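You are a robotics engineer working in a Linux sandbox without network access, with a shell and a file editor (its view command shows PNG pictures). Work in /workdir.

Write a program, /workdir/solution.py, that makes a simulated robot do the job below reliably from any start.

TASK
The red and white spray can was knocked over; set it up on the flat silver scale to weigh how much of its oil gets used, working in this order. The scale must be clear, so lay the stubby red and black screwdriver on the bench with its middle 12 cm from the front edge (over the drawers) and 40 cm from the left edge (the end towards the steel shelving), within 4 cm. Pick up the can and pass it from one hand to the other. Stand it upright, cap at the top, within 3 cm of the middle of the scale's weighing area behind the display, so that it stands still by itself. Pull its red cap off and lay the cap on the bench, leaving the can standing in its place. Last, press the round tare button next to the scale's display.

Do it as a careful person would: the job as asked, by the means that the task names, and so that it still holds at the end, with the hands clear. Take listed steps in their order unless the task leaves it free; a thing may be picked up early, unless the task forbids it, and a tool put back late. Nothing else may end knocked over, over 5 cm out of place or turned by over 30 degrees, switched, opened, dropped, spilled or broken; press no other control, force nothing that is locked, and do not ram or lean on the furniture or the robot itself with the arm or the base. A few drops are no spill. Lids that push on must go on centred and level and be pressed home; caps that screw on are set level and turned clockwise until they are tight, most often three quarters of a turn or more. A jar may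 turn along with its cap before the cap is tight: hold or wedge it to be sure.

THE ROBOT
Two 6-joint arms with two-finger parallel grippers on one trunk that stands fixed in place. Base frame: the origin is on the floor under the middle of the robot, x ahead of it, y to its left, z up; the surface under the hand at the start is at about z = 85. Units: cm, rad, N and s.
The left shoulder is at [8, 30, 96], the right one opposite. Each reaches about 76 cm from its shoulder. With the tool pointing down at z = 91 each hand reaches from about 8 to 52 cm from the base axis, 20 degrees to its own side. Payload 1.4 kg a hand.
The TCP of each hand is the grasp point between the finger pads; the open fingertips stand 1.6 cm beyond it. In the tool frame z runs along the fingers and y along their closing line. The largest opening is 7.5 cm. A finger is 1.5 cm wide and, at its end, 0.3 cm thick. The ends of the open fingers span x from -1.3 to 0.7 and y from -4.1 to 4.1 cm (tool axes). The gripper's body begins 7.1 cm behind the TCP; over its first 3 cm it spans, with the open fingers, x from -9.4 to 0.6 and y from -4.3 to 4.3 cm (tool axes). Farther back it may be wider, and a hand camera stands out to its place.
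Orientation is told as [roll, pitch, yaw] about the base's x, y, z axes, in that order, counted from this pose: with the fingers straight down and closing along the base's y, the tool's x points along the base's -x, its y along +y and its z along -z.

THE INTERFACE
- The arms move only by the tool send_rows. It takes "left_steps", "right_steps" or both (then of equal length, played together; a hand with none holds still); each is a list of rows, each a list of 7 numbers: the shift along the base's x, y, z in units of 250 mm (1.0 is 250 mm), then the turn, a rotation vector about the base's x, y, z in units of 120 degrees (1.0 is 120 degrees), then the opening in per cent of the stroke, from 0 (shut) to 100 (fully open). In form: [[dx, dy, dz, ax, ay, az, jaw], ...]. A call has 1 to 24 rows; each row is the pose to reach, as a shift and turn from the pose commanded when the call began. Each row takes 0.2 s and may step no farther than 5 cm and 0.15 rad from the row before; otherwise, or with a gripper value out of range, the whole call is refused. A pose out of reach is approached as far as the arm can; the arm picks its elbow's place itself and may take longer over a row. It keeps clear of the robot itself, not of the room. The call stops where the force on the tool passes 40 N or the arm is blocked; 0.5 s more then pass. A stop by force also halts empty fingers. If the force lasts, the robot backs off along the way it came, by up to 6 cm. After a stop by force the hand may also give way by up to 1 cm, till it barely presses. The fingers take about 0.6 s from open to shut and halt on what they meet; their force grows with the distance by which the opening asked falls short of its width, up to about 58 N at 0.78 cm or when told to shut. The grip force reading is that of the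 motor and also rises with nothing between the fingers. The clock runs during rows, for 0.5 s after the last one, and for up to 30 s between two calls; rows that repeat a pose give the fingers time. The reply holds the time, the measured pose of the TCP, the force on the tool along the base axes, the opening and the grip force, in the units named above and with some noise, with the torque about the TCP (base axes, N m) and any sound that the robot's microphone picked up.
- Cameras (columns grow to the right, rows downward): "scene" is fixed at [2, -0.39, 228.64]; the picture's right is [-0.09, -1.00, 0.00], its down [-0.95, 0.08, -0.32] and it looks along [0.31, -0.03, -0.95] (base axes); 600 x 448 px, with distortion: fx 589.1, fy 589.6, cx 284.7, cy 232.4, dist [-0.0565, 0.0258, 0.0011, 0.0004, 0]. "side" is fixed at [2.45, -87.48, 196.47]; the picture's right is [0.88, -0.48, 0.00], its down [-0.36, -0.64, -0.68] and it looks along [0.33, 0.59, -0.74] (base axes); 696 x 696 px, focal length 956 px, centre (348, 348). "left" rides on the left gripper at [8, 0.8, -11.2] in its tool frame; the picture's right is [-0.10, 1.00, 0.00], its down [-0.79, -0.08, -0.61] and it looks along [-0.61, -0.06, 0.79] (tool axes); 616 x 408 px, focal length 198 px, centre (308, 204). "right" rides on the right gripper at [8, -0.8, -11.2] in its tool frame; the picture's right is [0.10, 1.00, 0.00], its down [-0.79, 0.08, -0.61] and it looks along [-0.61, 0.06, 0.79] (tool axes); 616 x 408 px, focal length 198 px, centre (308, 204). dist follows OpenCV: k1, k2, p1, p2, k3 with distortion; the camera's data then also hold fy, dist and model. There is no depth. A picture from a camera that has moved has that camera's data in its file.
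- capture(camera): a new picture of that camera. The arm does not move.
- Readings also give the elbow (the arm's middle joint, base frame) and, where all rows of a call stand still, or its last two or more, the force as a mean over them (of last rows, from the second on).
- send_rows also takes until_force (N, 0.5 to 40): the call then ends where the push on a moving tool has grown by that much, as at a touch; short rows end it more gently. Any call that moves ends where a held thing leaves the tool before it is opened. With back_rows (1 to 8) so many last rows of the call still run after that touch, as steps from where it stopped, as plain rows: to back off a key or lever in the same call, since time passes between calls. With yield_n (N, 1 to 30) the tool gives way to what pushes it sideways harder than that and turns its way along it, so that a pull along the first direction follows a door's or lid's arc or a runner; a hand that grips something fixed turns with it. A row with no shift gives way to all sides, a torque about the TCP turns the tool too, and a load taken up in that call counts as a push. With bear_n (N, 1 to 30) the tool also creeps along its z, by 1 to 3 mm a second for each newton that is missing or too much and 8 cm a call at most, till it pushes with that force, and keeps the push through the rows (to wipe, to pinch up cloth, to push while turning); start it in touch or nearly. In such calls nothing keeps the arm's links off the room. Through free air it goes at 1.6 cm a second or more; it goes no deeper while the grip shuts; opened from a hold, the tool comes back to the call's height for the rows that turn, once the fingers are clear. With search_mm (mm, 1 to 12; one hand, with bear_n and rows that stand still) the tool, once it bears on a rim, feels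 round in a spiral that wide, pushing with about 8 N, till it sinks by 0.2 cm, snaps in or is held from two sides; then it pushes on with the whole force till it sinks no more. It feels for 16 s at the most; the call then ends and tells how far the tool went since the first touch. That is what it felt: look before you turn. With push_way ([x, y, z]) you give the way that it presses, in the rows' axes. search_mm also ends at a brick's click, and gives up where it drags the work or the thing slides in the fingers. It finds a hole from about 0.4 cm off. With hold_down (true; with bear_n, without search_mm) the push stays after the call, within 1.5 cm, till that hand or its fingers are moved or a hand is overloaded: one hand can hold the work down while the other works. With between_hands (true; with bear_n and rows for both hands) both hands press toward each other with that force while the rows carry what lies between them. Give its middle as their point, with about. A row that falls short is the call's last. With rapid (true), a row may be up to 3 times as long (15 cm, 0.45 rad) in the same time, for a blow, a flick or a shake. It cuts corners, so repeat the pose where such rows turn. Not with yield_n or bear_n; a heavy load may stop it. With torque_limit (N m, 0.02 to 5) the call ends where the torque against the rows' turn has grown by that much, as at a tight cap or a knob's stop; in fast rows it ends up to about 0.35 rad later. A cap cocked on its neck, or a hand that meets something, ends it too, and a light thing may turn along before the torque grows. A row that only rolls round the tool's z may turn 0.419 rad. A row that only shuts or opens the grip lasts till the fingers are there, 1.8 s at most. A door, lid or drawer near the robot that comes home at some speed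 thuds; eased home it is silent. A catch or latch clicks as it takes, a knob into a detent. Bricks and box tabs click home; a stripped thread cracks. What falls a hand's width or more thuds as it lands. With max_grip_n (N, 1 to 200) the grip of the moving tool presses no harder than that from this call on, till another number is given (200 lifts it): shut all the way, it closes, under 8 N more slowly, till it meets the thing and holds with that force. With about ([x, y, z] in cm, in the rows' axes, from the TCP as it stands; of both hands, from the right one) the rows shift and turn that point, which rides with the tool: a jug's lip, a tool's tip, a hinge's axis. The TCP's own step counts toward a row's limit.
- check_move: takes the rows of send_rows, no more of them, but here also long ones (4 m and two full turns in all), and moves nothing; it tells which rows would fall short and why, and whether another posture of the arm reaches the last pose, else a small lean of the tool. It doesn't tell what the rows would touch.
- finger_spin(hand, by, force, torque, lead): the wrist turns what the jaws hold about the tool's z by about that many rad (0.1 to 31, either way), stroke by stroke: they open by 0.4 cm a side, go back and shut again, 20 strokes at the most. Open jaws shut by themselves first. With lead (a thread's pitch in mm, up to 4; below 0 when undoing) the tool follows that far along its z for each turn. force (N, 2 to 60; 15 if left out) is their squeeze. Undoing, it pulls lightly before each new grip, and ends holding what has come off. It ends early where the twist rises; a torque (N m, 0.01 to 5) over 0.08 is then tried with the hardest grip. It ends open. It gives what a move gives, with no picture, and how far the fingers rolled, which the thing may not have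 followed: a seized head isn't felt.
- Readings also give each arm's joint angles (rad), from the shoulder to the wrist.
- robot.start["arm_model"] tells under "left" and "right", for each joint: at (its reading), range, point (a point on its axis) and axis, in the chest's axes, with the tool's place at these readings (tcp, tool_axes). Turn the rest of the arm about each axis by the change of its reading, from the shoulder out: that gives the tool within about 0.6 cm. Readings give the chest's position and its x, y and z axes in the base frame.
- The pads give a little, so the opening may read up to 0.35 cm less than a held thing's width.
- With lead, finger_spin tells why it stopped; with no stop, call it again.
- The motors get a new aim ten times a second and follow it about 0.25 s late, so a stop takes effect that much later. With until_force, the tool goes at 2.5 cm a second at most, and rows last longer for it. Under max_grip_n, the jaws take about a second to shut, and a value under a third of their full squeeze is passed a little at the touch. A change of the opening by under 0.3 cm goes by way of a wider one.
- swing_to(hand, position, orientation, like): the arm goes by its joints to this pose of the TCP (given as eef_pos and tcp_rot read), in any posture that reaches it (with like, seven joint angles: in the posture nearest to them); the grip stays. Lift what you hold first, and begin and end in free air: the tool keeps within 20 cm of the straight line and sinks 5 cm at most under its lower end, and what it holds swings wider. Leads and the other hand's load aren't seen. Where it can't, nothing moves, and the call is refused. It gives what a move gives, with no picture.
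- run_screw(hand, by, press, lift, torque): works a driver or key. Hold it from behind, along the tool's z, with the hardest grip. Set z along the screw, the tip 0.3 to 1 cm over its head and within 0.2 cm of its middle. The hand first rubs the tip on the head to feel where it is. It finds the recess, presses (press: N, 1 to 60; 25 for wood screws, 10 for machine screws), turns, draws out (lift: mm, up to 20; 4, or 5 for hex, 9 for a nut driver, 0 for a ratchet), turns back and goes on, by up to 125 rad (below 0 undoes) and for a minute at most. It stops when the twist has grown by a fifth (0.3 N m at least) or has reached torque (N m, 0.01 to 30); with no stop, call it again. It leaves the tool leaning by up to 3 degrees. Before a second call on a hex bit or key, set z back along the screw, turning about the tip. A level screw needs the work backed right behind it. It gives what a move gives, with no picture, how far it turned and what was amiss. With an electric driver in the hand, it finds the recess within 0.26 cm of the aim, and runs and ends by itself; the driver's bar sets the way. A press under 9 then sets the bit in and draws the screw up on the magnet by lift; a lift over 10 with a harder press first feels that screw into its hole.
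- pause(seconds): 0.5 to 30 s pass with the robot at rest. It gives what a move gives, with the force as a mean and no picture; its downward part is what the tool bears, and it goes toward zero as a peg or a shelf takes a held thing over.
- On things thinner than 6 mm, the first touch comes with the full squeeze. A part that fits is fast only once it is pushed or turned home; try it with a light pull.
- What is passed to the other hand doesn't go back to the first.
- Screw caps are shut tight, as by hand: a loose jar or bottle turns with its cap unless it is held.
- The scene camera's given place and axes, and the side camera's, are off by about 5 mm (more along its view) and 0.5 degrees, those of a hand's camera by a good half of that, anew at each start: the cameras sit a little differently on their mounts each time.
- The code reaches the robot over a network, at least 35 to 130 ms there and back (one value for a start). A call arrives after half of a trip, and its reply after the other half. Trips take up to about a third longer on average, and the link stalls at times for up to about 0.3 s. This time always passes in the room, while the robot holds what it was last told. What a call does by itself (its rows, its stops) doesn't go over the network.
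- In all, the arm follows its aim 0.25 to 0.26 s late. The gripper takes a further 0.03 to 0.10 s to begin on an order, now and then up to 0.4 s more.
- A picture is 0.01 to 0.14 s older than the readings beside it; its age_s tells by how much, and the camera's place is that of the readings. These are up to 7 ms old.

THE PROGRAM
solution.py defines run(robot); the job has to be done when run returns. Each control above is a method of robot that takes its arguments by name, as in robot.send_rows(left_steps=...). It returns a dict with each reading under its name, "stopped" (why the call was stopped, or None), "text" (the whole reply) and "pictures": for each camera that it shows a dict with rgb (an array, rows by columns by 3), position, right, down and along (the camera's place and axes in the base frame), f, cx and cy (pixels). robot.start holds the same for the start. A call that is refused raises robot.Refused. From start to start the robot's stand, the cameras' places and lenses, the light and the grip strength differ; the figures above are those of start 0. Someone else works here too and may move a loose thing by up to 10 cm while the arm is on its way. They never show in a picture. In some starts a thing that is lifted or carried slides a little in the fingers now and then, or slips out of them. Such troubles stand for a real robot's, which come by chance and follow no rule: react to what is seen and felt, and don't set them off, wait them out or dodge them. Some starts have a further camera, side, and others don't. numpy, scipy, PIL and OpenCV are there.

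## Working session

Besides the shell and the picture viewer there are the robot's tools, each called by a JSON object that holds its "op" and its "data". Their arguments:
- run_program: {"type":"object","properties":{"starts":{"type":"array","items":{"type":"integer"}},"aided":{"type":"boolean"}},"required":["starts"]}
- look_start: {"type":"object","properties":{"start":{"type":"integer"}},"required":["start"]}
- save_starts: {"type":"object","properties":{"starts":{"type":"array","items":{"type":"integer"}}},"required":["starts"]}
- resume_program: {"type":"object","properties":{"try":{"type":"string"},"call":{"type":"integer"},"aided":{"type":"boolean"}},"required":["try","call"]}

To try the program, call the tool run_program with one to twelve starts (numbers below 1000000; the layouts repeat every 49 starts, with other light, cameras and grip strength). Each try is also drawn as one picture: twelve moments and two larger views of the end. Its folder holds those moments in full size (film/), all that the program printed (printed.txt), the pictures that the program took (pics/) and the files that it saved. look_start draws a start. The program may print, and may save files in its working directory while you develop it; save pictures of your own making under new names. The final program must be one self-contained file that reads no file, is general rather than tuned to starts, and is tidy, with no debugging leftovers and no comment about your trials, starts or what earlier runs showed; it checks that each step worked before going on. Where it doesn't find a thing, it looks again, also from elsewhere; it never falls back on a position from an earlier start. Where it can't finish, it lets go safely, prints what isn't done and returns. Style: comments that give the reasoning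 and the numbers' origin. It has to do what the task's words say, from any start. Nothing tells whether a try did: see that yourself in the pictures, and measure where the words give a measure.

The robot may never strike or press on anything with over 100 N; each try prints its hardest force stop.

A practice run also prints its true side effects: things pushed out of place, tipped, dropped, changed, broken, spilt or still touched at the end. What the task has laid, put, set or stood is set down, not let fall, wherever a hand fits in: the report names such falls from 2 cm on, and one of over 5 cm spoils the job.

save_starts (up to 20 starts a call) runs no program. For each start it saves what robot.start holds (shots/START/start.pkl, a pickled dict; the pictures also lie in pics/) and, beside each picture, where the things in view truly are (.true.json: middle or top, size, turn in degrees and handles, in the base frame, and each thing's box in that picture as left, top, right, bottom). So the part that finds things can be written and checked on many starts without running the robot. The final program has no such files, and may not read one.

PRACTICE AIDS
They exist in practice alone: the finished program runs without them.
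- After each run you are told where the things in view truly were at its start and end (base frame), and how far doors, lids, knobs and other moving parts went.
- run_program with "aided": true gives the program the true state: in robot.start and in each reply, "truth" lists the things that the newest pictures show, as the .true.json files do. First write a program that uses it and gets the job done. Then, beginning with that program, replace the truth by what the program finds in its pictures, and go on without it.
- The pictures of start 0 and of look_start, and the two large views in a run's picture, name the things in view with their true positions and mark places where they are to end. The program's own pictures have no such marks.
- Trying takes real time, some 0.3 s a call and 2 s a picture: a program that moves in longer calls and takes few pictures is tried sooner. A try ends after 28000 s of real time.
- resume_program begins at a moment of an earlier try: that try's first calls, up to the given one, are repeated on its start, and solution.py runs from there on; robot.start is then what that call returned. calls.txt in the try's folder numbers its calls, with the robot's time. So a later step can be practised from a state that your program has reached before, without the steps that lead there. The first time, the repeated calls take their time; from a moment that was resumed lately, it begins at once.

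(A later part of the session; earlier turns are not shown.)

```bash
cd /workdir; cat src/b_vision.py
```

```text
# ------------------------------------------------------------------------------------ vision

class View:
    """A picture, its camera's pose, and the colour cues that the models are rated by."""

    def __init__(self, picture):
        self.rgb = np.asarray(picture["rgb"], np.uint8)
        self.focal = np.array([picture["f"], picture.get("fy", picture["f"])])
        # The given centre counts from the picture's corner, array indices from a pixel's middle.
        self.centre = np.array([picture["cx"], picture["cy"]]) - 0.5
        self.dist = picture.get("dist")
        self.pose = shift(*picture["position"])
        self.pose[:3, :3] = Rotation.from_matrix(
            np.array([picture[k] for k in ("right", "down", "along")]).T).as_matrix()
        self.clear = np.ones(self.rgb.shape[:2], np.float32)    # 0 where the own hand hides it

        # Ratios of colours, so that exposure and shade matter little; the 12 grey levels that
        # are added keep the grain of dark parts from counting.
        r, g, b = cv2.split(cv2.GaussianBlur(self.rgb.astype(np.float32), (0, 0), 0.6) + 12)
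        redness = (r - np.maximum(g, b)) / r
        light = np.log((r + g + b) / 3)
        self.tone = np.dstack([light, 1.5 * np.log(r / g), 1.5 * np.log(b / g)])
        red = ramp(redness, 0.2, 0.45)
        lit = ramp(light - np.median(light), -0.75, -0.25)
        self.kinds = np.dstack([red, (1 - red) * lit, (1 - red) * (1 - lit), np.ones_like(red)])

    def project(self, points):
        local = ((points - place(self.pose)) @ self.pose[:3, :3]).astype(np.float32)
        depth = np.maximum(local[..., 2], 0.05)
        x, y = local[..., 0] / depth, local[..., 1] / depth
        if self.dist is not None:
            k1, k2, p1, p2, k3 = map(float, self.dist)
            r2 = x * x + y * y
            gain = 1 + r2 * (k1 + r2 * (k2 + r2 * k3))
            x, y = (x * gain + 2 * p1 * x * y + p2 * (r2 + 2 * x * x),
                    y * gain + 2 * p2 * x * y + p1 * (r2 + 2 * y * y))
        return (np.stack([x, y], -1) * self.focal + self.centre).astype(np.float32)

    def rays(self, pixels):
        """Directions through n pixels, in the camera's frame."""
        flat = (pixels - self.centre) / self.focal
        if self.dist is not None and len(flat):
            flat = cv2.undistortPoints(flat[:, None], np.eye(3), np.float64(self.dist))[:, 0]
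        return np.c_[flat, np.ones(len(flat))]

    def hide(self, points):
        """Leave out what lies behind the hull of these points."""
        cv2.fillConvexPoly(self.clear, cv2.convexHull(self.project(points).round().astype(int)), 0)

    def edges(self, points, beyond):
        """How marked (0 to 1) an edge is at points, across the way to beyond; and the pixels
        just inside of it."""
        pixels = self.project(points)
        step = 1.1 * unit(self.project(beyond) - pixels)
        jump = np.linalg.norm(read(self.tone, pixels + step) - read(self.tone, pixels - step),
                              axis=-1)
        return jump / (jump + 0.3), pixels - 1.6 * step


def read(image, pixels, border=cv2.BORDER_REPLICATE):
    """The image's values at an n x m array of pixels."""
    return cv2.remap(image, np.ascontiguousarray(pixels, np.float32), None, cv2.INTER_LINEAR,
                     borderMode=border)


def in_sight(view, pixels):
    return read(view.clear, pixels, cv2.BORDER_CONSTANT)


def plane(frame, low, high, step):
    """A grid of points in the xy plane of a frame."""
    x, y = np.meshgrid(np.arange(low[0], high[0], step), np.arange(low[1], high[1], step),
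                       indexing="ij")
    return place(frame) + x[..., None] * axis(frame, 0) + y[..., None] * axis(frame, 1)


SEEN = 0.4      # true fits agree by 0.45 to 0.75, fits to other things by about 0.3


class Model:
    """A thing's look. probe() tells, for each pose and each of many spots, how well the picture
    agrees there (0 to 1), and that spot's weight, which is 0 where it is out of sight."""

    middle = np.zeros(3)

    def rate(self, view, poses):
        """Agreement for many poses; a spot out of sight counts as a poor match."""
        scores = []
        for chunk in np.array_split(poses, len(poses) // 1500 + 1):
            agree, weight = self.probe(view, chunk)
            scores.append(0.3 + ((agree - 0.3) * weight).sum(1))
        return np.concatenate(scores)

    def fit(self, view, guess, spread):
        """The pose near guess that agrees best, and the agreement of what is in sight of it.

        spread is how far off guess may be along and about its own axes, in cm and degrees. The
        search draws poses, keeps the best tenth and draws again round those."""
        spread = np.r_[spread[:3], np.radians(spread[3:])]
        pivot = shift(*self.middle)

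        def poses(steps):
            steps = (steps * spread).T
            return guess @ pivot @ shift(*steps[:3]) @ turn(*steps[3:]) @ np.linalg.inv(pivot)

        random = np.random.default_rng(0)
        mean, cover = np.zeros(6), np.eye(6)
        best = np.zeros((1, 6))
        for count in [1200, 600, 400] + [240] * 15:
            steps = np.vstack([mean, best[:5], random.multivariate_normal(mean, cover, count)])
            steps[:, spread == 0] = 0
            agree, weight = self.probe(view, poses(steps))
            if count < 400:     # the same spots for all, else the fit is drawn into full sight
                weight = weight[:1]
            score = ((agree - 0.3) * weight).sum(1) - 0.002 * (steps ** 2).sum(1)
            best = steps[np.argsort(-score)[:24]]
            mean = best.mean(0)
            cover = 0.4 * cover + 0.6 * np.cov(best.T)
        pose = poses(np.array([mean, best[0]]))
        agree, weight = self.probe(view, pose)
        score = (agree * weight).sum(1) / np.maximum(weight.sum(1), 0.4)
        chosen = int(score[1] > score[0] + 0.02)
        return pose[chosen], score[chosen]

    def search(self, view, poses, spread):
        """Fit the few best of many rough poses; the winner and its agreement."""
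        found, top = None, 0.0
        scores = self.rate(view, poses) if len(poses) else np.zeros(0)
        for _ in range(3):
            if not len(poses):
                break
            first = poses[scores.argmax()]
            pose = self.fit(view, first, spread)[0]
            score = self.rate(view, pose[None])[0]
            if score > top:
                found, top = pose, score
            other = ((np.linalg.norm(place(poses) - place(first), axis=1) > 2.5)
                     & (scores > top - 0.2))
            poses, scores = poses[other], scores[other]
        return found, top


RED, PALE, DARK, ANY = range(4)


class Round(Model):
    """A thing turned about its z, of bands (height, radius, height, radius, colour, weight)."""

    ACROSS = np.linspace(-0.8, 0.8, 7)      # shares of the half that faces the camera

    def __init__(self, name, bands, length, newtons, red_height, slopes):
        self.name, self.length, self.newtons = name, length, newtons
        self.red_height = red_height        # of the red part that it is found by
        self.slopes = slopes                # degrees from upright at which it may be let go
        self.radius = max(band[1] for band in bands)
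        self.opening = min(STROKE, 2 * self.radius + 3)
        self.middle = np.array([0, 0, bands[-1][2] / 2])
        rings, seams = [], []
        for i, (h0, r0, h1, r1, kind, weight) in enumerate(bands):
            slope = (r1 - r0) / (h1 - h0)
            count = int(np.clip(2 * np.hypot(h1 - h0, r1 - r0), 2, 6))
            for t in (np.arange(count) + 0.5) / count:
                rings.append((h0 + t * (h1 - h0), r0 + t * (r1 - r0), slope, kind, weight / count))
            # An edge runs round the thing where its red ends, and round a flat foot.
            for h, r, way in ((h0, r0, -1), (h1, r1, 1)):
                goes_on = 0 <= i + way < len(bands) and bands[i + way][4] == RED
                if r > 1 and (h == 0 or kind == RED and not goes_on):
                    seams.append((h, r, slope, kind, way))
        self.rings, self.seams = np.array(rings).T, np.array(seams).T

    def hull(self, pose):
        """Points of a cylinder round the thing."""
        return apply(pose, np.vstack([self.radius * circle(12) + height * UP
                                      for height in np.linspace(0, self.length, 5)]))

    def surface(self, view, poses, rings, across):
        """Points spread over the side of each ring that faces the camera (across = 1 is the
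        outline), the normals there, and the cosine of the half angle that is in sight."""
        h, r, slope = rings[:3, :, None]
        eye = at(np.linalg.inv(poses), place(view.pose))[:, None, None]
        cosine = (r + slope * (eye[..., 2] - h)) / (np.hypot(eye[..., 0], eye[..., 1]) + 1e-6)
        angle = heading(eye) + across * np.arccos(np.clip(cosine, -1, 1))
        c, s, one = np.cos(angle), np.sin(angle), np.ones_like(angle)
        flat = (len(poses), -1, 3)
        return (np.stack([r * c, r * s, h * one], -1).reshape(flat),
                unit(np.stack([c, s, -slope * one], -1)).reshape(flat),
                (cosine * one).reshape(flat[:2]))

    def probe(self, view, poses):
        def match(pixels, kinds):
            return read(view.kinds, pixels)[:, np.arange(len(kinds)), kinds.astype(int)]

        kind, weight = self.rings[3:]
        n = len(self.ACROSS)
        parts = []      # agreement, full weight, in sight

        points, _, cosine = self.surface(view, poses, self.rings, self.ACROSS)
        pixels = view.project(apply(poses, points))
        parts.append((match(pixels, kind.repeat(n)),
                      (weight * (kind != ANY)).repeat(n) / n * (cosine < 1), pixels))

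        points, normals, cosine = self.surface(view, poses, self.rings, np.array([-1, 1]))
        beyond = apply(poses, points + 0.6 * normals)
        marked, inside = view.edges(apply(poses, points), beyond)
        outline = weight.repeat(2) / 2 * (abs(cosine) < 1)
        parts.append((marked * (0.3 + 0.7 * match(inside, kind.repeat(2))), 1.5 * outline, inside))
        pixels = view.project(beyond)       # the red must not go on outside
        parts.append((0.6 - 0.6 * read(view.kinds, pixels)[..., RED], 0.5 * outline, pixels))

        points, _, cosine = self.surface(view, poses, self.seams, self.ACROSS)
        kind, way = self.seams[3:].repeat(n, axis=1)
        marked, inside = view.edges(apply(poses, points),
                                    apply(poses, points + 0.1 * way[:, None] * UP))
        parts.append((marked * match(inside, kind), 0.25 / n * (cosine < 1), inside))

        agree, weight, pixels = (np.concatenate(column, 1) for column in zip(*parts))
        return agree, weight / (weight.sum(1, keepdims=True) + 1e-9) * in_sight(view, pixels)


# Profiles measured in close pictures. The lower half of the can's label is red in front and
# mostly white behind, so its colour is left open, like that of the bare metal foot.
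CAP_BANDS = [(0.0, 3.22, 3.95, 3.1, RED, 1.0), (3.95, 3.1, 4.55, 2.8, RED, 0.2),
             (4.55, 2.8, CAP_LENGTH, 0.5, RED, 0.2)]
BODY_BANDS = [(0.0, 3.3, 0.3, 3.3, ANY, 0.1), (0.5, 3.22, 1.67, 3.22, RED, 0.7),
              (1.67, 3.22, 6.2, 3.22, ANY, 0.5), (6.2, 3.22, 12.6, 3.22, PALE, 0.7)]
DRIVER_BANDS = [(0.0, 0.3, 0.5, 1.25, RED, 0.4), (0.5, 1.25, 0.92, 1.73, RED, 0.4),
                (0.92, 1.73, 2.4, 1.7, DARK, 0.6), (2.4, 1.7, 4.07, 1.35, DARK, 0.5),
                (4.07, 1.15, 5.15, 1.1, RED, 0.6)]
CAN_BANDS = BODY_BANDS + [(h0 + CAP_SEAT, r0, h1 + CAP_SEAT, *rest) for h0, r0, h1, *rest in CAP_BANDS]
CAN = Round("can", CAN_BANDS, CAN_LENGTH, newtons=3.1, red_height=15.3, slopes=[-90, 90])
OPEN_CAN = Round("can", BODY_BANDS, NOZZLE_TOP, newtons=3.0, red_height=1.1, slopes=[-90, 90])
CAP = Round("cap", CAP_BANDS, CAP_LENGTH, newtons=0.1, red_height=2.3, slopes=range(-180, 180, 5))
DRIVER = Round("screwdriver", DRIVER_BANDS, DRIVER_LENGTH, newtons=0.8, red_height=4.6,
               slopes=[-102, -98, -94, -90, 90, 94, 98, 102])


def rectangle(centre, half, margin, count):
    """Points along a rectangle's sides, and the outward directions."""
    t = np.linspace(-1, 1, count)[:, None]
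    points, normals = [], []
    for i, sign in zip(*grid([0, 1], [-1, 1])):
        out, along = sign * np.eye(3)[i], np.eye(3)[1 - i]
        points.append(centre + half[i] * out + t * (half[1 - i] - margin) * along)
        normals.append(np.tile(out, (count, 1)))
    return np.vstack(points), np.vstack(normals)


def circle(count):
    return axis(turn(z=np.arange(count) * 2 * np.pi / count), 0)


class Scale(Model):
    """The top mirrors the room, so only edges and local contrasts count: the outline, the
    greenish display and the dark button."""

    name = "scale"

    def probe(self, view, poses):
        rim, rim_out = rectangle(np.zeros(3), SCALE_HALF - 0.05, 2.0, 12)   # round corners
        display, display_out = rectangle(DISPLAY, DISPLAY_HALF, 0.3, 6)
        ring = circle(12)
        parts = []
        for points, out, weight in ((rim, rim_out, 0.4), (display, display_out, 0.2),
                                    (TARE + TARE_RADIUS * ring, ring, 0.1)):
            parts.append((*view.edges(apply(poses, points), apply(poses, points + 0.1 * out)),
                          weight))
        # The button is darker, and the display less red and blue, than what is round them.
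        for inner, outer, cue, weight in (
                (TARE + 0.6 * ring, TARE + 1.5 * ring, [2.0, 0, 0], 0.15),
                (display - 0.35 * display_out, display + 0.6 * display_out, [0, 6.0, 6.0], 0.15)):
            pixels = view.project(apply(poses, inner))
            contrast = read(view.tone, view.project(apply(poses, outer))) - read(view.tone, pixels)
            parts.append((np.tanh(contrast @ np.float32(cue)), pixels, weight))
        return (np.hstack([agree for agree, _, _ in parts]),
                np.hstack([in_sight(view, pixels) * weight / pixels.shape[1]
                           for _, pixels, weight in parts]))


class Fingers(Model):
    """The outline of the fully open fingers as their own camera sees it, in the tool frame."""

    OUTER = [(0.65, y, z) for y, z in ((4.11, 0.8), (4.18, 0.4), (4.25, 0.0), (4.38, -0.8),
                                       (4.56, -1.5), (5.08, -2.5), (5.52, -3.5))]
    INNER = [(-0.9, 3.86, 1.5), (-1.6, 3.89, 0.9), (-2.4, 3.91, 0.0), (-3.2, 3.96, -0.9),
             (-4.2, 4.02, -2.0)]
    TIP = [(0.65, 3.9, 1.45)]

    def probe(self, view, poses):
        points = np.array(self.OUTER + self.INNER + self.TIP)
        out = np.array([(0, 1, 0.3)] * len(self.OUTER) + [(0, -1, 0)] * len(self.INNER) + [UP])
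        points, out = (np.vstack([a, a * [1, -1, 1]]) for a in (points, out))
        marked, inside = view.edges(apply(poses, points), apply(poses, points + 0.1 * out))
        outside = view.project(apply(poses, points + 0.15 * out))
        darker = read(view.tone, inside)[..., 0] < read(view.tone, outside)[..., 0]
        return marked * darker, np.full(marked.shape, 1 / len(points))


SCALE, FINGERS = Scale(), Fingers()


def find_scale(view, around, reach):
    """Try the scale all ways round each dark spot that could be its button."""
    step = 0.25
    points = plane(shift(*around[:2], BENCH_Z + SCALE_HEIGHT + TARE[2]), (-reach,) * 2, (reach,) * 2, step)
    pixels = view.project(points)
    light = read(view.tone, pixels)[..., 0]
    disc = cv2.getStructuringElement(cv2.MORPH_ELLIPSE, (11, 11))       # just over the button
    spot = cv2.GaussianBlur(cv2.morphologyEx(light, cv2.MORPH_BLACKHAT, disc), (0, 0), 2.5)
    spot *= (spot == cv2.dilate(spot, disc)) * in_sight(view, pixels)
    buttons = points.reshape(-1, 3)[np.argsort(-spot.ravel())[:80]]
    which, yaw = grid(np.arange(len(buttons)), degrees(0, 357, 3))
    poses = moved(turn(z=yaw) @ shift(*-TARE), buttons[which])
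    return SCALE.search(view, poses, (0.4, 0.4, 0, 0, 0, 2))


def red_places(view, around, reach, height, step):
    """Places on a level grid at that height which look red."""
    points = plane(shift(*around[:2], height), (-reach,) * 2, (reach,) * 2, step)
    pixels = view.project(points)
    places = points[read(view.kinds, pixels)[..., RED] * in_sight(view, pixels) > 0.5]
    nearest = np.argsort(np.linalg.norm(places[:, :2] - around[:2], axis=1))
    return places[nearest[:900]]


def resting_spread(pose, doubt=0.0):
    """How far off a thing on a level surface may be. doubt is the share of that which is allowed
    for the ways in which the surface holds it."""
    if 45 < lean(pose) < 135:
        return np.array([doubt, 0.8, 0.8, 5, 4 * doubt, 0])
    return np.array([0.8, 0.8, doubt, 2 * doubt, 2 * doubt, 0])


def find_resting(view, model, around, reach, scale):
    """Search for a thing that lies or stands on the bench or the scale: try it in every way that
    puts its red part on something red."""
    step = model.radius / 3
    lies, stands = [], []
    for level in (BENCH_Z, BENCH_Z + SCALE_HEIGHT):
        places = red_places(view, around, reach, level + model.radius, step)
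        which, yaw = grid(np.arange(len(places)), np.arange(36))
        poses = moved((lying(degrees(0, 350, 10)) @ shift(z=-model.red_height))[yaw], places[which])
        lies.append(poses[surface_under(scale, at(poses, model.middle)) == level])
        if model is not DRIVER:
            places = red_places(view, around, reach, level + model.red_height, step)
            if model is OPEN_CAN:       # its red is only a band: the axis lies behind that
                places = places + model.radius * unit((places - place(view.pose)) * [1, 1, 0])
            places = places[surface_under(scale, places) == level]
            stands.append(shift(*(places - model.red_height * UP).T))
    found = [model.search(view, poses, resting_spread(poses[0]))
             for poses in map(np.concatenate, filter(None, (lies, stands))) if len(poses)]
    return max(found, key=lambda result: result[1], default=(None, 0.0))


def first_long_edge(view, frame, reach, width):
    """How far along the x of a frame on the bench the first edge lies that runs right across a
    strip from y = width[0] to width[1]; None if there is none. Things on the bench are too
    short to pass for one."""
    step = 0.2
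    pixels = view.project(plane(frame, (0, width[0]), (reach, width[1]), step))
    tone = cv2.blur(read(view.tone, pixels), (15, 1))       # grain averages out along the edge
    seen = cv2.erode(in_sight(view, pixels), np.ones((9, 19))) > 0.5
    jump = np.linalg.norm(tone[4:] - tone[:-4], axis=-1)
    strength = np.array([np.percentile(row[ok], 25) if ok.sum() * step > 11 else np.nan
                         for row, ok in zip(jump, seen[2:-2])])
    if np.isnan(strength).all():
        return None
    marked = np.flatnonzero(strength > max(0.04, 3.5 * np.nanpercentile(strength, 30)))
    if not len(marked):
        return None
    return (marked[0] + np.nanargmax(strength[marked[0]:marked[0] + 5]) + 2) * step


def beside(scale, points):
    """How far points lie outside the scale's outline (below 0: over it)."""
    return (abs((points - place(scale)) @ scale[:3, :2]) - SCALE_HALF).max(-1)


def surface_under(scale, points):
    return BENCH_Z + SCALE_HEIGHT * (beside(scale, points) < 0)


class Heights:
    """How high things may stand at each place, from a picture from above. It has no depth, so
    all that is not bare bench, or is out of sight, is taken to be as high as the tallest."""

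    STEP, LOW, HIGH = 0.5, np.array([10.0, -90.0]), np.array([100.0, 90.0])

    def __init__(self, view, scale, front):
        self.scale = scale
        self.points = plane(shift(z=BENCH_Z + 1.5), self.LOW, self.HIGH, self.STEP)
        pixels = view.project(self.points)
        tone = cv2.GaussianBlur(read(view.tone, pixels), (0, 0), 0.8)
        outside = beside(scale, self.points)
        bench = np.median(tone[(outside > 2) & (outside < 10)], axis=0)
        edge = np.linalg.norm(cv2.morphologyEx(tone, cv2.MORPH_GRADIENT, np.ones((3, 3))), axis=-1)
        thing = ((edge > 0.18) | (abs(tone - bench) > [0.6, 0.25, 0.25]).any(-1)) & (outside > 1.8)
        thing |= in_sight(view, pixels) < 0.5
        thing &= (self.points - place(front)) @ axis(front, 0) > 2      # not the edge or the floor
        thing = cv2.morphologyEx(np.uint8(thing), cv2.MORPH_CLOSE, np.ones((7, 7)))
        thing = cv2.morphologyEx(thing, cv2.MORPH_OPEN, np.ones((2, 2)))
        self.top = np.float32(np.where(thing & (outside > 1.8), BENCH_Z + CLUTTER_HEIGHT,
                                       surface_under(scale, self.points)))

    def footprint(self, model, pose, margin):
        cells = np.round((model.hull(pose)[:, :2] - self.LOW) / self.STEP).astype(np.int32)
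        area = np.zeros(self.top.shape, np.uint8)
        cv2.fillConvexPoly(area, cv2.convexHull(cells[:, ::-1].copy()), 1)
        return self.widened(area, margin) > 0

    def enter(self, model, pose):
        self.top[self.footprint(model, pose, 0)] = model.hull(pose)[:, 2].max()

    def without(self, model, pose):
        area = self.footprint(model, pose, 2.5)     # with its shadow and the slant of the view
        other = copy.copy(self)
        other.top = np.float32(np.where(area, surface_under(self.scale, self.points), self.top))
        return other

    def widened(self, image, radius):
        size = 2 * round(radius / self.STEP) + 1
        return cv2.dilate(image, cv2.getStructuringElement(cv2.MORPH_ELLIPSE, (size, size)))

    def near(self, points, radius):
        """The greatest height within radius of each point."""
        index = np.clip(np.round((points[..., :2] - self.LOW) / self.STEP).astype(int),
                        0, np.array(self.top.shape) - 1)
        return self.widened(self.top, radius)[index[..., 0], index[..., 1]]


def room_lines(view):
    """The picture's straight edges, as rays through their middles and one end, and their
    lengths in pixels."""
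    grey = cv2.cvtColor(view.rgb, cv2.COLOR_RGB2GRAY)
    found = cv2.createLineSegmentDetector().detect(np.uint8(255 * (grey / 255) ** 0.7))[0]
    if found is None:
        return np.zeros((0, 3)), np.zeros((0, 3)), np.zeros(0)
    ends = found.reshape(-1, 2, 2)
    length = np.linalg.norm(ends[:, 0] - ends[:, 1], axis=1)
    off_hand = read(cv2.erode(view.clear, np.ones((15, 15))), ends).min(1) > 0.5
    keep = (length > 14) & off_hand
    return view.rays(ends[keep].mean(1)), view.rays(ends[keep, 0]), length[keep]


def level_by_room(view, room, spread):
    """The turn about the base axes that the camera's pose lacks, or None if it can't be told.

    Most straight edges in a workshop are plumb or run along the bench's sides (the axes of
    room), so they must point at one of three vanishing points."""
    middle, end, length = room_lines(view)
    if len(length) < 15:
        return None

    def misses(turns):      # pixels by which each edge's end misses each vanishing direction
        ways = room[:3, :3].T @ (turn(*turns.T) @ view.pose)[:, :3, :3]
        lines = np.cross(middle[None, :, None], ways[:, None])
        return (abs((lines * end[:, None]).sum(-1)) * view.focal[0]
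                / (np.linalg.norm(lines[..., :2], axis=-1) + 1e-9))

    tries = np.random.default_rng(0).normal(size=(1000, 3))
    support = (length * np.exp(-0.5 * (misses(tries * spread).min(2)
                                       / (0.008 * length + 0.2)) ** 2)).sum(1)
    best = tries[support.argmax()]
    for tolerance in (0.8, 0.3):
        best = least_squares(lambda x: np.r_[misses(x[None] * spread)[0].min(1), 0.05 * x], best,
                             loss="arctan", f_scale=tolerance).x
    # Two directions with several edges each are needed to pin down all three angles.
    counts = np.sort((misses(best[None] * spread)[0] < 0.3).sum(0))
    return best * spread if counts[1] >= 5 else None
```

```bash
cd /workdir; cat src/c_arm.py
```

```text
# -------------------------------------------------------------------------------------- arms

# The joints act as springs with dry friction. The numbers come from how far the readings trail
# the commands, with and without a known weight in the hand.
STIFFNESS = 100 * np.array([80.0, 80.0, 80.0, 10.0, 10.0, 10.0])        # N cm per rad
FRICTION = np.radians([0.2, 0.57, 0.42, 0.3, 0.3, 0.3])
TWIST_SPREAD = np.radians([0.5, 2.0, 2.0, 3.0])     # of the readings' error about joint_axes
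FAST, SLOW = 4.0, 1.2                               # cm a row
LEEWAY = 1.6                                        # the jaws open by this much to let go


class Arm:
    """One arm with its camera. The poses that it takes and gives are where the tool truly is,
    as far as its pictures have shown how that differs from the readings."""

    def __init__(self, robot, name, readings):
        self.robot, self.name, self.readings = robot, name, readings
        self.root = np.array(robot.start["arm_model"][name]["point"][0][:2])
        self.side = np.sign(self.root[1])
        # Out of the scene camera's way and over all that stands on the bench.
        self.home = moved(aim(0.35 * self.side, 1.05), [31, 40 * self.side, BENCH_Z + 20])
        self.camera = np.linalg.inv(self.read_pose()) @ View(robot.start["pictures"][name]).pose
        self.mounts, self.levels = [], []       # what pictures showed of the fingers and the room
        self.twist, self.offset = np.zeros(4), np.zeros(3)
        self.command = self.goal = self.joints()
        self.way, self.trim = np.zeros(6), np.zeros(6)
        self.adrift = False                     # a call was cut short: the command is a guess
        self.jaw = 100.0
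        self.heard = ""
        self.load, self.held = None, None       # the model of what it holds, and its pose in it

    def reading(self, what):
        return self.readings[f"{self.name}_{what}"]

    def read_pose(self):
        roll, pitch, yaw = self.reading("tcp_rot")
        return (shift(*self.reading("eef_pos")) @ turn(z=yaw) @ turn(y=pitch) @ turn(x=roll)
                @ turn(y=np.pi))

    def joints(self):
        return inverse(self.root, self.read_pose())[0]

    def pose_at(self, q):
        return moved(turned(forward(self.root, q), joint_axes(q) @ self.twist), self.offset)

    def pose(self):
        return self.pose_at(self.joints())

    def solve(self, T):
        T = moved(T, -self.offset)
        q, spare = inverse(self.root, T)
        for _ in range(3):
            q, spare = inverse(self.root, turned(T, -joint_axes(q) @ self.twist))
        return q, spare

    # Seeing

    def look(self):
        """A picture with its camera's true pose. Each also improves the arm's calibration."""
        view = View(self.robot.capture(camera=self.name)["pictures"][self.name])
        tool = view.pose @ np.linalg.inv(self.camera)
        q, opening = inverse(self.root, tool)[0], self.reading("grip_width")
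        if self.jaw == 100 and len(self.mounts) < 3:
            seen, score = FINGERS.fit(view, tool, (0.25, 0.25, 0.25, 0.3, 0.3, 0.3))
            if score > 0.4:
                error = np.linalg.inv(seen) @ tool
                self.mounts.append(np.r_[place(error), rotation_between(np.eye(4), error)])
        mount = np.median(self.mounts or [np.zeros(6)], axis=0)
        camera = shift(*mount[:3]) @ turn(*mount[3:]) @ self.camera

        view.pose = self.pose_at(q) @ camera
        for corners in finger_pieces(opening) + [HAND_BODY]:
            view.hide(apply(self.pose_at(q), corners))
        lack = level_by_room(view, self.room, np.radians([3.0 if len(self.levels) < 3 else 0.7] * 3))
        if lack is not None:
            self.levels.append((joint_axes(q), joint_axes(q) @ self.twist + lack))
            axes, errors = map(np.array, zip(*self.levels))
            # One picture is good to 0.3 degrees, but now and then it is misled.
            self.twist = least_squares(
                lambda twist: np.r_[((axes @ twist - errors) / np.radians(0.3)).ravel(),
                                    0.5 * twist / TWIST_SPREAD], self.twist, loss="soft_l1").x
        view.pose = self.pose_at(q) @ camera
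        return view

    # Moving

    def send(self, commands, speed):
        """Play a path of joint commands as rows, gathering and losing speed gently."""
        commands = np.vstack([self.command, np.clip(commands, COMMAND_LOW, COMMAND_HIGH)])
        poses = forward(self.root, commands)
        rows_needed = np.cumsum(np.r_[0, 1e-6 + np.maximum(
            np.linalg.norm(np.diff(place(poses), axis=0), axis=1) / speed,
            np.linalg.norm(rotation_between(poses[:-1], poses[1:]), axis=1) / (0.033 * speed))])
        count = int(1.5 * rows_needed[-1]) + 1      # the peak speed is 1.5 times the mean
        t = np.minimum(np.arange(1, count + 2) / count, 1)      # and a row to come to rest
        eased = (3 - 2 * t) * t ** 2 * rows_needed[-1]
        path = np.array([np.interp(eased, rows_needed, joint) for joint in commands.T]).T
        for part in np.array_split(path, (len(path) + 23) // 24):
            start, poses = forward(self.root, self.command), forward(self.root, part)
            rows = np.c_[(place(poses) - place(start)) / 25,
                         rotation_between(start, poses) / np.radians(120), [self.jaw] * len(part)]
            try:
                reply = self.robot.send_rows(**{f"{self.name}_steps": rows.tolist()})
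            except self.robot.Refused as refusal:
                raise Trouble(f"a move of the {self.name} hand was refused: {refusal}")
            self.readings.update(reply)
            self.heard += str(reply.get("heard") or "")
            self.command = part[-1]
            if reply["stopped"]:
                self.command = self.goal = self.joints()
                self.adrift = True
                raise Trouble(f"the {self.name} hand stopped: {reply['stopped']}")

    def effort(self, q, force, point):
        """How far the command must lie beyond q for the tool to exert force at a point of it."""
        nudged = at(forward(self.root, q[..., None, :] + 1e-4 * np.eye(6)), point)
        levers = (nudged - at(forward(self.root, q), point)[..., None, :]) / 1e-4
        return levers @ force / STIFFNESS

    def follow(self, poses, speed):
        """Go through the poses, commanding beyond them by what friction and the load take."""
        path, spare = self.solve(poses)
        if spare[-1] < 0:
            raise Trouble(f"the {self.name} hand can't reach where it has to go")
        commands = path + self.trim
        for command, step in zip(commands, np.diff(path, axis=0, prepend=[self.joints()])):
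            self.way = np.clip(self.way + step / 0.002, -1, 1)
            command += self.way * FRICTION
        if self.load:
            commands += self.effort(path, self.load.newtons * UP, at(self.held, self.load.middle))
        self.goal = path[-1]
        self.send(commands, speed)

    def move(self, goal, speed=SLOW):
        """Go along a straight line."""
        start = self.pose()
        offset = place(goal) - place(start)
        count = 2 + int(np.linalg.norm(offset) / 0.3)
        t = np.arange(1, count + 1)[:, None] / count
        self.follow(moved(turned(start, t * rotation_between(start, goal)), t * offset), speed)

    def settle(self, goal):
        """Go to goal and make up what the readings still lack, above all across the jaws."""
        for _ in range(4):
            self.move(goal)
            error = np.linalg.inv(goal) @ self.pose()
            if (abs(place(error)) < [0.25, 0.12, 0.25]).all() and lean(error) < 1:
                break
            if np.linalg.norm(place(error)) > 1.5:
                raise Trouble(f"the {self.name} hand is held up by something")
            self.trim += 0.5 * (self.goal - self.joints())

    def travel(self, goal, heights):
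        """Go to a far pose evenly in all joints, so within their ranges, but raised wherever
        the hand or its load would pass less than 3 cm over something."""
        self.trim = np.zeros(6)
        poses = self.pose_at(np.linspace(self.joints(), self.solve(goal)[0], 60))
        outline = hand_points(self.reading("grip_width"))
        if self.load:
            outline = np.vstack([outline, self.load.hull(self.held)])
        points = apply(poses, outline)
        gap = (points[..., 2] - heights.near(points, 2.5)).min(1)
        run = np.cumsum(np.r_[0, np.linalg.norm(np.diff(points[..., :2], axis=0), axis=2).max(1)])
        # The two ends are taken as free. Near them the path climbs at 2 in 1.
        wanted = np.minimum(3.0, np.minimum(gap[0] + 2 * run, gap[-1] + 2 * (run[-1] - run)))
        lift = np.maximum(0, (wanted - gap - abs(run[:, None] - run)).max(1))
        t = np.linspace(0, 1, 8)[1:, None]
        self.follow(np.concatenate([moved(poses[0], t * lift[0] * UP),
                                    moved(poses, lift[:, None] * UP),
                                    moved(goal, (1 - t) * lift[-1] * UP)]), FAST)
        if self.adrift and not self.load:       # after a free move the readings tell the command
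            self.command, self.adrift = self.joints() + self.way * FRICTION, False

    def push(self, force, point):
        """Exert a force, and no torque, from where the hand was last sent."""
        extra = self.effort(self.goal, force, point)
        self.way = np.where(abs(extra) > FRICTION, np.sign(extra), self.way)
        self.send(np.linspace(self.command, self.goal + self.trim + extra + self.way * FRICTION, 9),
                  FAST)

    def relax(self):
        """Stop pushing, so that the hand doesn't spring away when it lets go."""
        self.goal, self.way, self.trim = self.joints(), np.zeros(6), np.zeros(6)
        self.send(np.linspace(self.command, self.goal, 9), SLOW)

    def set_jaws(self, opening):
        jaw = float(np.clip(100 * opening / STROKE, 0, 100))
        if jaw != self.jaw:
            self.jaw = jaw
            self.send(self.command[None], SLOW)

    def grip(self, model, thing):
        """Shut on a round thing. The jaws centre the can and the cap and turn them square."""
        self.set_jaws(0)
        inside = np.linalg.inv(self.pose()) @ thing
        x, y, z = axis(inside)
        skew, off = (-np.arcsin(y), inside[1, 3]) if model is DRIVER else (0.0, 0.0)
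        self.load = model
        self.held = shift(inside[0, 3], off, inside[2, 3]) @ turn(y=np.arctan2(x, z)) @ turn(x=skew)
        if not self.holds():
            raise Trouble(f"the {self.name} hand missed the {model.name}")

    def holds(self):
        """Whether the opening still matches the load; if not, the load is forgotten."""
        if self.load and not 0.7 < self.reading("grip_width") / (2 * self.load.radius) < 1.3:
            self.load = None
        return self.load is not None

    def check_load(self):
        """See how the load lies in the hand now: it may have slid or swivelled on the pads."""
        model = self.load
        if not self.holds():
            raise Trouble(f"the {model.name} slipped out of the {self.name} hand")
        if model is DRIVER:     # the camera sees nothing but its butt
            return
        view = self.look()
        thing, score = model.fit(view, self.pose() @ self.held, (0.4, 0.05, 0.8, 0.5, 5, 0))
        if score > SEEN:
            self.held = np.linalg.inv(self.pose()) @ thing

    def set_down(self, goal):
        """Lower the load to goal, and on until a light push no longer makes the hand sink."""
        self.settle(moved(goal, 1.2 * UP))
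        for _ in range(5):
            self.move(goal)
            before = place(self.pose())[2]
            self.push((self.load.newtons - 3.0) * UP, at(self.held, self.load.middle))
            if before - place(self.pose())[2] < 0.6:    # in free air 3 N make it 1.2 cm or more
                return
            goal = moved(goal, -0.7 * UP)
        raise Trouble(f"the {self.load.name} found nothing to rest on")

    def let_go(self):
        self.relax()
        self.load = None
        self.set_jaws(self.reading("grip_width") + LEEWAY)

    def withdraw(self, goal):
        """Go straight towards goal without turning, as far as the arm can."""
        start = self.pose()
        poses = moved(start, np.linspace(0, 1, 30)[:, None] * (place(goal) - place(start)))
        reachable = np.cumprod(np.r_[True, self.solve(poses[1:])[1] > 0.3])
        self.move(poses[reachable.sum() - 1])
```

```bash
cd /workdir; sed -n 1,330p src/d_job.py
```

```text
# ------------------------------------------------------------------- looking, taking, leaving

WORK_AREA, WORK_REACH = np.array([55.0, 0.0, BENCH_Z]), 65.0    # takes in all that hands reach
NEAR = 0.56     # share of the standoff at which the fingertips have almost reached the can
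ALL_ROUND = degrees(0, 355, 5)


def standoff(model, grip, share=1.0):
    """Where a hand comes from to take a thing, and goes to after leaving it."""
    if model is DRIVER:     # thin and near the end of the reach: a short, steep way will do
        return moved(grip @ shift(z=-4 * share), 2.5 * share * UP)
    return grip @ shift(z=-8 * share)


def apart(a, b):
    """The distance between two places, seen from above."""
    return np.linalg.norm((a - b)[..., :2], axis=-1)


def at_least(value, limit):
    """A cost that rises as a distance comes down to its limit, and is infinite below it."""
    return np.where(value > limit, 2 / np.maximum(value, limit), np.inf)


def cheapest(cost, what):
    if not np.isfinite(cost).any():
        raise NoWay(f"there is no way to {what}")
    return np.unravel_index(np.argmin(cost), np.shape(cost))


class Bench:
    """What is known of the bench, and the ways to find, take and leave things on it."""

    def __init__(self, robot):
        self.robot = robot
        readings = dict(robot.start)
        self.arms = [Arm(robot, name, readings) for name in ("left", "right")]
        self.scene_offset = np.zeros(3)
        self.scale = self.heights = None
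        self.front = None       # a frame on the front edge, its x pointing onto the bench
        self.left_at = {}       # where each thing was set down and last seen

    def scene_view(self):
        view = View(self.robot.capture(camera="scene")["pictures"]["scene"])
        view.pose = moved(view.pose, self.scene_offset)
        return view

    def park(self, arm):
        if apart(place(arm.pose()), place(arm.home)) > 4:
            arm.travel(arm.home, self.heights)

    def look_at(self, arm, point):
        """A hand's picture of a place, from as near as the arm allows. With these distances the
        place lies between the fingertips and the picture's edge."""
        back, pitch = grid(np.arange(10, 60, 2.0), degrees(50, 60, 5))
        way = heading(point[:2] - arm.root)
        poses = shift(*point[:2], BENCH_Z + 18) @ turn(z=way) @ shift(x=-back) @ aim(0, pitch)
        cost = self.strain(arm, None, poses) + 0.1 * back - 3 * pitch
        arm.travel(poses[cheapest(cost, "look there")], self.heights)
        return arm.look()

    def views(self, around):
        """Pictures to search: from above with the arms out of the way, then by the free hands."""
        free = [arm for arm in self.arms if not arm.load]
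        for arm in free:
            self.park(arm)
        view = self.scene_view()
        if SCALE.fit(view, self.scale, (0.2, 0.2, 0, 0, 0, 0.5))[1] < SEEN:
            scale, score = find_scale(view, place(self.scale), 30)
            if score > SEEN:
                self.scale = scale
        self.heights = Heights(view, self.scale, self.front)
        for model, pose in self.left_at.items():
            self.heights.enter(model, pose)
        yield view
        for arm in free:
            for point in (around, WORK_AREA + [0, 30 * arm.side, 0]):
                yield self.look_at(arm, point)
            self.park(arm)

    def find(self, model):
        around = place(self.left_at.get(model, self.scale))
        for view in self.views(around):
            thing, score = find_resting(view, model, WORK_AREA, WORK_REACH, self.scale)
            if score > SEEN:
                return thing
        raise Trouble(f"the {model.name} is nowhere to be seen")

    def sight(self, arm, model, guess, spread):
        """Measure a thing that should be in front of a hand."""
        thing, score = model.fit(arm.look(), guess, spread)
        if score < SEEN or apart(at(thing, model.middle), at(guess, model.middle)) > 2.5:
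            raise Trouble(f"the {arm.name} hand doesn't see the {model.name} where it was")
        return thing

    def strain(self, arm, model, poses, opening=STROKE):
        """The cost of each tool pose in reach and nearness to things; infinite if it won't do."""
        cost = at_least(arm.solve(poses)[1], 0.4)
        ok = np.isfinite(cost)
        if ok.any():
            hand = hand_points(opening)
            points = apply(poses[ok], hand)
            points[..., 2] -= 0.07 * np.linalg.norm(hand, axis=1)   # allow for 4 degrees of lean
            over = (points[..., 2] - surface_under(self.scale, points)).min(1)
            into = np.maximum(0, self.heights.near(points, 0.5) - points[..., 2]).sum(1)
            reach = np.maximum(cost[ok], at_least(arm.solve(standoff(model, poses[ok]))[1], 0.4))
            cost[ok] = np.where(over > 0, reach + 0.05 * into, np.inf)
        return cost

    def close_in(self, arm, model, thing, grip, spread):
        """Take hold of a thing at grip (in its frame), and tell where it was. What almost fills
        the jaws is measured twice more on the way in."""
        arm.set_jaws(model.opening)
        arm.travel(standoff(model, thing @ grip), self.heights)
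        if model is not DRIVER:
            thing = self.sight(arm, model, thing, spread)
            arm.move(standoff(model, thing @ grip))
            arm.move(standoff(model, thing @ grip, NEAR))
            thing = self.sight(arm, model, thing, np.array(spread) / 2)
        arm.settle(standoff(model, thing @ grip, NEAR))
        arm.settle(thing @ grip)
        arm.grip(model, thing)
        return thing

    def pick_up(self, model, thing, options):
        """Lift a thing with the best of options(arm, thing): grips and their costs."""
        def best(arms, thing):
            heights = self.heights
            self.heights = heights.without(model, thing)
            grips, costs = zip(*(options(arm, thing) for arm in arms))
            costs = [cost + self.strain(arm, model, thing @ some, model.opening)
                     + 20 * axis(thing @ some, 1)[:, 2] ** 2        # both fingers equally high
                     for arm, some, cost in zip(arms, grips, costs)]
            self.heights = heights
            hand, grip = cheapest(np.array(costs), f"grip the {model.name}")
            return arms[hand], grips[hand][grip]

        self.heights.enter(model, thing)
        arm = best(self.arms, thing)[0]
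        for other in self.arms:
            if other is not arm:
                self.park(other)
        middle = at(thing, model.middle)
        thing, score = model.fit(self.look_at(arm, middle), thing, resting_spread(thing, 0.3))
        if score < SEEN or apart(at(thing, model.middle), middle) > 2.5:
            raise Trouble(f"the {model.name} is no longer where it was")
        self.close_in(arm, model, thing, best([arm], thing)[1], 0.6 * resting_spread(thing, 0.4))
        self.left_at.pop(model, None)
        self.heights = self.heights.without(model, thing)
        if lean(thing) < 45:
            arm.withdraw(moved(arm.pose(), 3 * UP))
        else:
            arm.withdraw(standoff(model, arm.pose(), 0.7))
        arm.check_load()
        return arm

    def rests(self, arm, places, slopes, step=5):
        """Ways to leave a hand's load with its middle over one of the places, the jaws level and
        its axis at one of the slopes from the vertical, and their costs. A slope that is no
        quarter turn lets it tip the last bit; that is for where the camera needs the room."""
        model = arm.load
        which, way, slope = grid(np.arange(len(places)), degrees(0, 360 - step, step), slopes)
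        poses = turn(z=way) @ turn(y=slope) @ shift(z=-model.length / 2)
        lowest = (np.minimum(place(poses)[:, 2], at(poses, 2 * model.middle)[:, 2])
                  - model.radius * abs(np.sin(slope)))
        poses = moved(poses, places[which] - lowest[:, None] * UP)
        opening = min(STROKE, arm.reading("grip_width") + LEEWAY)
        return poses, (4 * abs(np.sin(2 * slope))
                       + self.strain(arm, model, poses @ np.linalg.inv(arm.held), opening))

    def free_rests(self, arm):
        """The same on bare bench, with a hand's breadth to other things and to the edge."""
        model = arm.load
        x, y = grid(np.arange(8, 30, 2.0), np.arange(-45, 46, 3.0))
        places = apply(self.front, np.c_[x, y, 0 * x])
        places = places[self.heights.near(places, model.radius + 2) == BENCH_Z]
        if not len(places):
            raise NoWay(f"there is no room for the {model.name}")
        poses, cost = self.rests(arm, places, np.radians(model.slopes), 15)
        poses, cost = poses[np.isfinite(cost)], cost[np.isfinite(cost)]
        line = apply(poses, np.linspace(0, model.length, 7)[:, None] * UP)
        for margin, price in ((1.5, np.inf), (3.5, 1.0), (5.5, 0.5)):
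            cost[(self.heights.near(line, model.radius + margin) > BENCH_Z).any(1)] += price
        inside = ((line - place(self.front)) @ axis(self.front, 0)).min(1, initial=np.inf)
        return poses, cost + 4 * at_least(inside - model.radius, 2)

    def put_down(self, arm, rests, cost):
        model = arm.load
        rest = rests[cheapest(cost, f"set the {model.name} down")]
        arm.travel(moved(rest @ np.linalg.inv(arm.held), 3 * UP), self.heights)
        arm.check_load()
        arm.set_down(rest @ np.linalg.inv(arm.held))
        arm.let_go()
        self.left_at[model] = rest
        self.heights.enter(model, rest)
        arm.withdraw(standoff(model, arm.pose()))

    def recover(self):
        """After trouble, take the hands that carry nothing out of the way."""
        for arm in self.arms:
            if not arm.holds() and apart(place(arm.pose()), place(arm.home)) > 4:
                arm.let_go()
                arm.withdraw(standoff(None, arm.pose()))
                self.park(arm)


# ----------------------------------------------------------------------------------- the job

def driver_grips(arm, driver):
    """Pinches of the handle with the fingers' ends. Far out the hand can't be turned square to
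    the handle; the pads hold it askew as well."""
    end, skew, pitch, roll = grid([0, np.pi], degrees(-30, 30, 2.5), degrees(32.5, 90, 2.5),
                                  degrees(-10, 10, 5))
    grips = np.linalg.inv(driver) @ moved(aim(heading(axis(driver)) + end + skew, pitch, roll),
                                          at(driver, HANDLE_MIDDLE * UP)) @ shift(0.1, 0, -0.7)
    return grips, 14 * axis(grips, 1)[:, 2] ** 2 + 4 * (pitch - 1) ** 2


def cap_grips(arm, cap):
    """Grips of a loose cap, from any side."""
    around, pitch, roll = grid(ALL_ROUND, degrees(-80, 80, 10), [0, np.pi])
    return shift(z=CAP_LENGTH / 2) @ aim(around, pitch, roll), 0 * around


class Job(Bench):
    """The task's steps. Each goes on from how things stand, and tells whether it sees its aim
    reached; if not, it is called again."""

    def __init__(self, robot):
        super().__init__(robot)
        self.goal = None                    # of the screwdriver
        self.giver = self.taker = None
        self.passed = False                 # the can has changed hands
        self.can = CAN                      # the model that it matches now

    def get_bearings(self):
        for arm in self.arms:
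            arm.move(moved(arm.pose(), [1, 0, 99 - place(arm.pose())[2]]), FAST)
            arm.move(arm.home, FAST)
        view = self.scene_view()
        lack = level_by_room(view, np.eye(4), np.radians([0.3, 0.3, 8]))
        room = turn(z=-lack[2])
        self.scale, score = find_scale(view, WORK_AREA, 35)
        origin = moved(room, [*place(self.scale)[:2], BENCH_Z])
        depth = first_long_edge(view, origin @ turn(z=np.pi), 50, (-35, 35))
        self.front = origin @ shift(x=-depth)
        self.heights = Heights(view, self.scale, self.front)
        for arm in self.arms:
            arm.room = room
            arm.look()
            seen, score = SCALE.fit(self.look_at(arm, place(self.scale)), self.scale, (1, 1, 0.6, 0.2, 0.2, 0.7))
            arm.offset += place(self.scale) - place(seen)
            self.park(arm)
        self.scene_offset = -np.mean([arm.offset for arm in self.arms], axis=0) * [1, 1, 0]
        self.scale, self.front = (moved(T, self.scene_offset) for T in (self.scale, self.front))
        for arm in self.arms:
            arm.offset += self.scene_offset
        view = self.arms[0].look()
        width = first_long_edge(view, self.front @ shift(y=12) @ turn(z=np.pi / 2), 90, (-20, -2))
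        depth = first_long_edge(view, self.front @ shift(10, 12 + width) @ turn(z=np.pi), 20, (2, 45))
        self.goal = at(self.front, [10 - depth + GOAL_FROM_FRONT, 12 + width - GOAL_FROM_LEFT, 0])
        return True

    def hand_with(self, model):
        return next((arm for arm in self.arms if arm.holds() and arm.load is model), None)

    def clear_scale(self):
        arm = self.hand_with(DRIVER)
        if not arm:
            driver = self.find(DRIVER)
            if DRIVER in self.left_at and apart(at(driver, DRIVER_LENGTH / 2 * UP), self.goal) < 2.5:
                return True
            arm = self.pick_up(DRIVER, driver, driver_grips)
        self.put_down(arm, *self.rests(arm, self.goal[None], np.radians(DRIVER.slopes)))
        return False

    def can_grips(self, arm, can):
        """The giver leaves room on the can for the taker; the taker needs its camera, which
        hangs towards the foot, to stay above the foot. Any other grip is a last resort."""
        height, around, pitch, roll = grid([4.5, 8.0, 10.5, 12.0], ALL_ROUND, degrees(-50, 15, 5),
                                           [0, np.pi])
        grips = shift(z=height) @ aim(around, np.where(roll, -pitch, pitch), roll)
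        if self.passed:
            lowest = apply(grips, HAND_CAMERA)[..., 2].min(1)
            serves = (arm is self.taker) & (roll == 0) & (lowest > 0)
            cost = 3 * (pitch - 0.2) ** 2 + 0.2 * abs(height - 10.5)
        else:
            serves = (arm is self.giver) & (abs(height - 8.25) > 3)
            cost = 3 * (pitch + 0.35) ** 2 + roll + 0.5 * height
        return grips, np.where(serves, cost, 30 + pitch ** 2 + 0.5 * abs(height - 8))

    def hand_over(self):
        giver, taker = self.giver, self.taker

        def takings():      # from the side that faces away from the giver
            given = np.linalg.inv(giver.held)
            height, around = grid(np.arange(7.6, 12, 0.5), degrees(130, 230, 10))
            grips = shift(z=height) @ aim(heading(axis(given)) + around, np.radians(12))
            return grips, 2 * at_least(hands_gap(giver.held @ grips), 1) + 0.3 * (height - 10.6) ** 2

        # Midway between the arms and well over the bench, in case the can slips.
        inward, nod, spin, high = grid(degrees(0, 90, 10), degrees(-90, 90, 30),
                                       degrees(0, 350, 10), [19.0, 22.0])
        cans = (shift(place(self.front)[0] + 13, 3 * taker.side, BENCH_Z + high) @ turn(y=nod)
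                @ turn(x=-taker.side * inward) @ turn(z=spin) @ shift(*-CAN.middle))
        cost = (self.strain(giver, CAN, cans @ np.linalg.inv(giver.held))
                + 2 * (inward - 0.35) ** 2 + nod ** 2 + 0.1 * high)
        best = np.argsort(cost)[:120]
        grips, grip_cost = takings()
        cost = cost[best, None] + grip_cost + self.strain(taker, CAN, cans[best, None] @ grips)
        goal = cans[best[cheapest(cost, "pass the can")[0]]] @ np.linalg.inv(giver.held)
        giver.travel(goal, self.heights)
        giver.settle(goal)
        giver.check_load()

        can = giver.pose() @ giver.held
        grips, cost = takings()
        grip = grips[cheapest(cost + self.strain(taker, CAN, can @ grips), "take the can over")]
        self.close_in(taker, CAN, can, grip, (1, 1, 1, 3, 3, 0))
        taker.move(taker.pose())    # it takes up the weight
        giver.let_go()
        self.passed = True
        giver.withdraw(standoff(CAN, giver.pose()))
        self.park(giver)
        taker.check_load()

    def can_in_place(self, can):
        if self.can in self.left_at:
```

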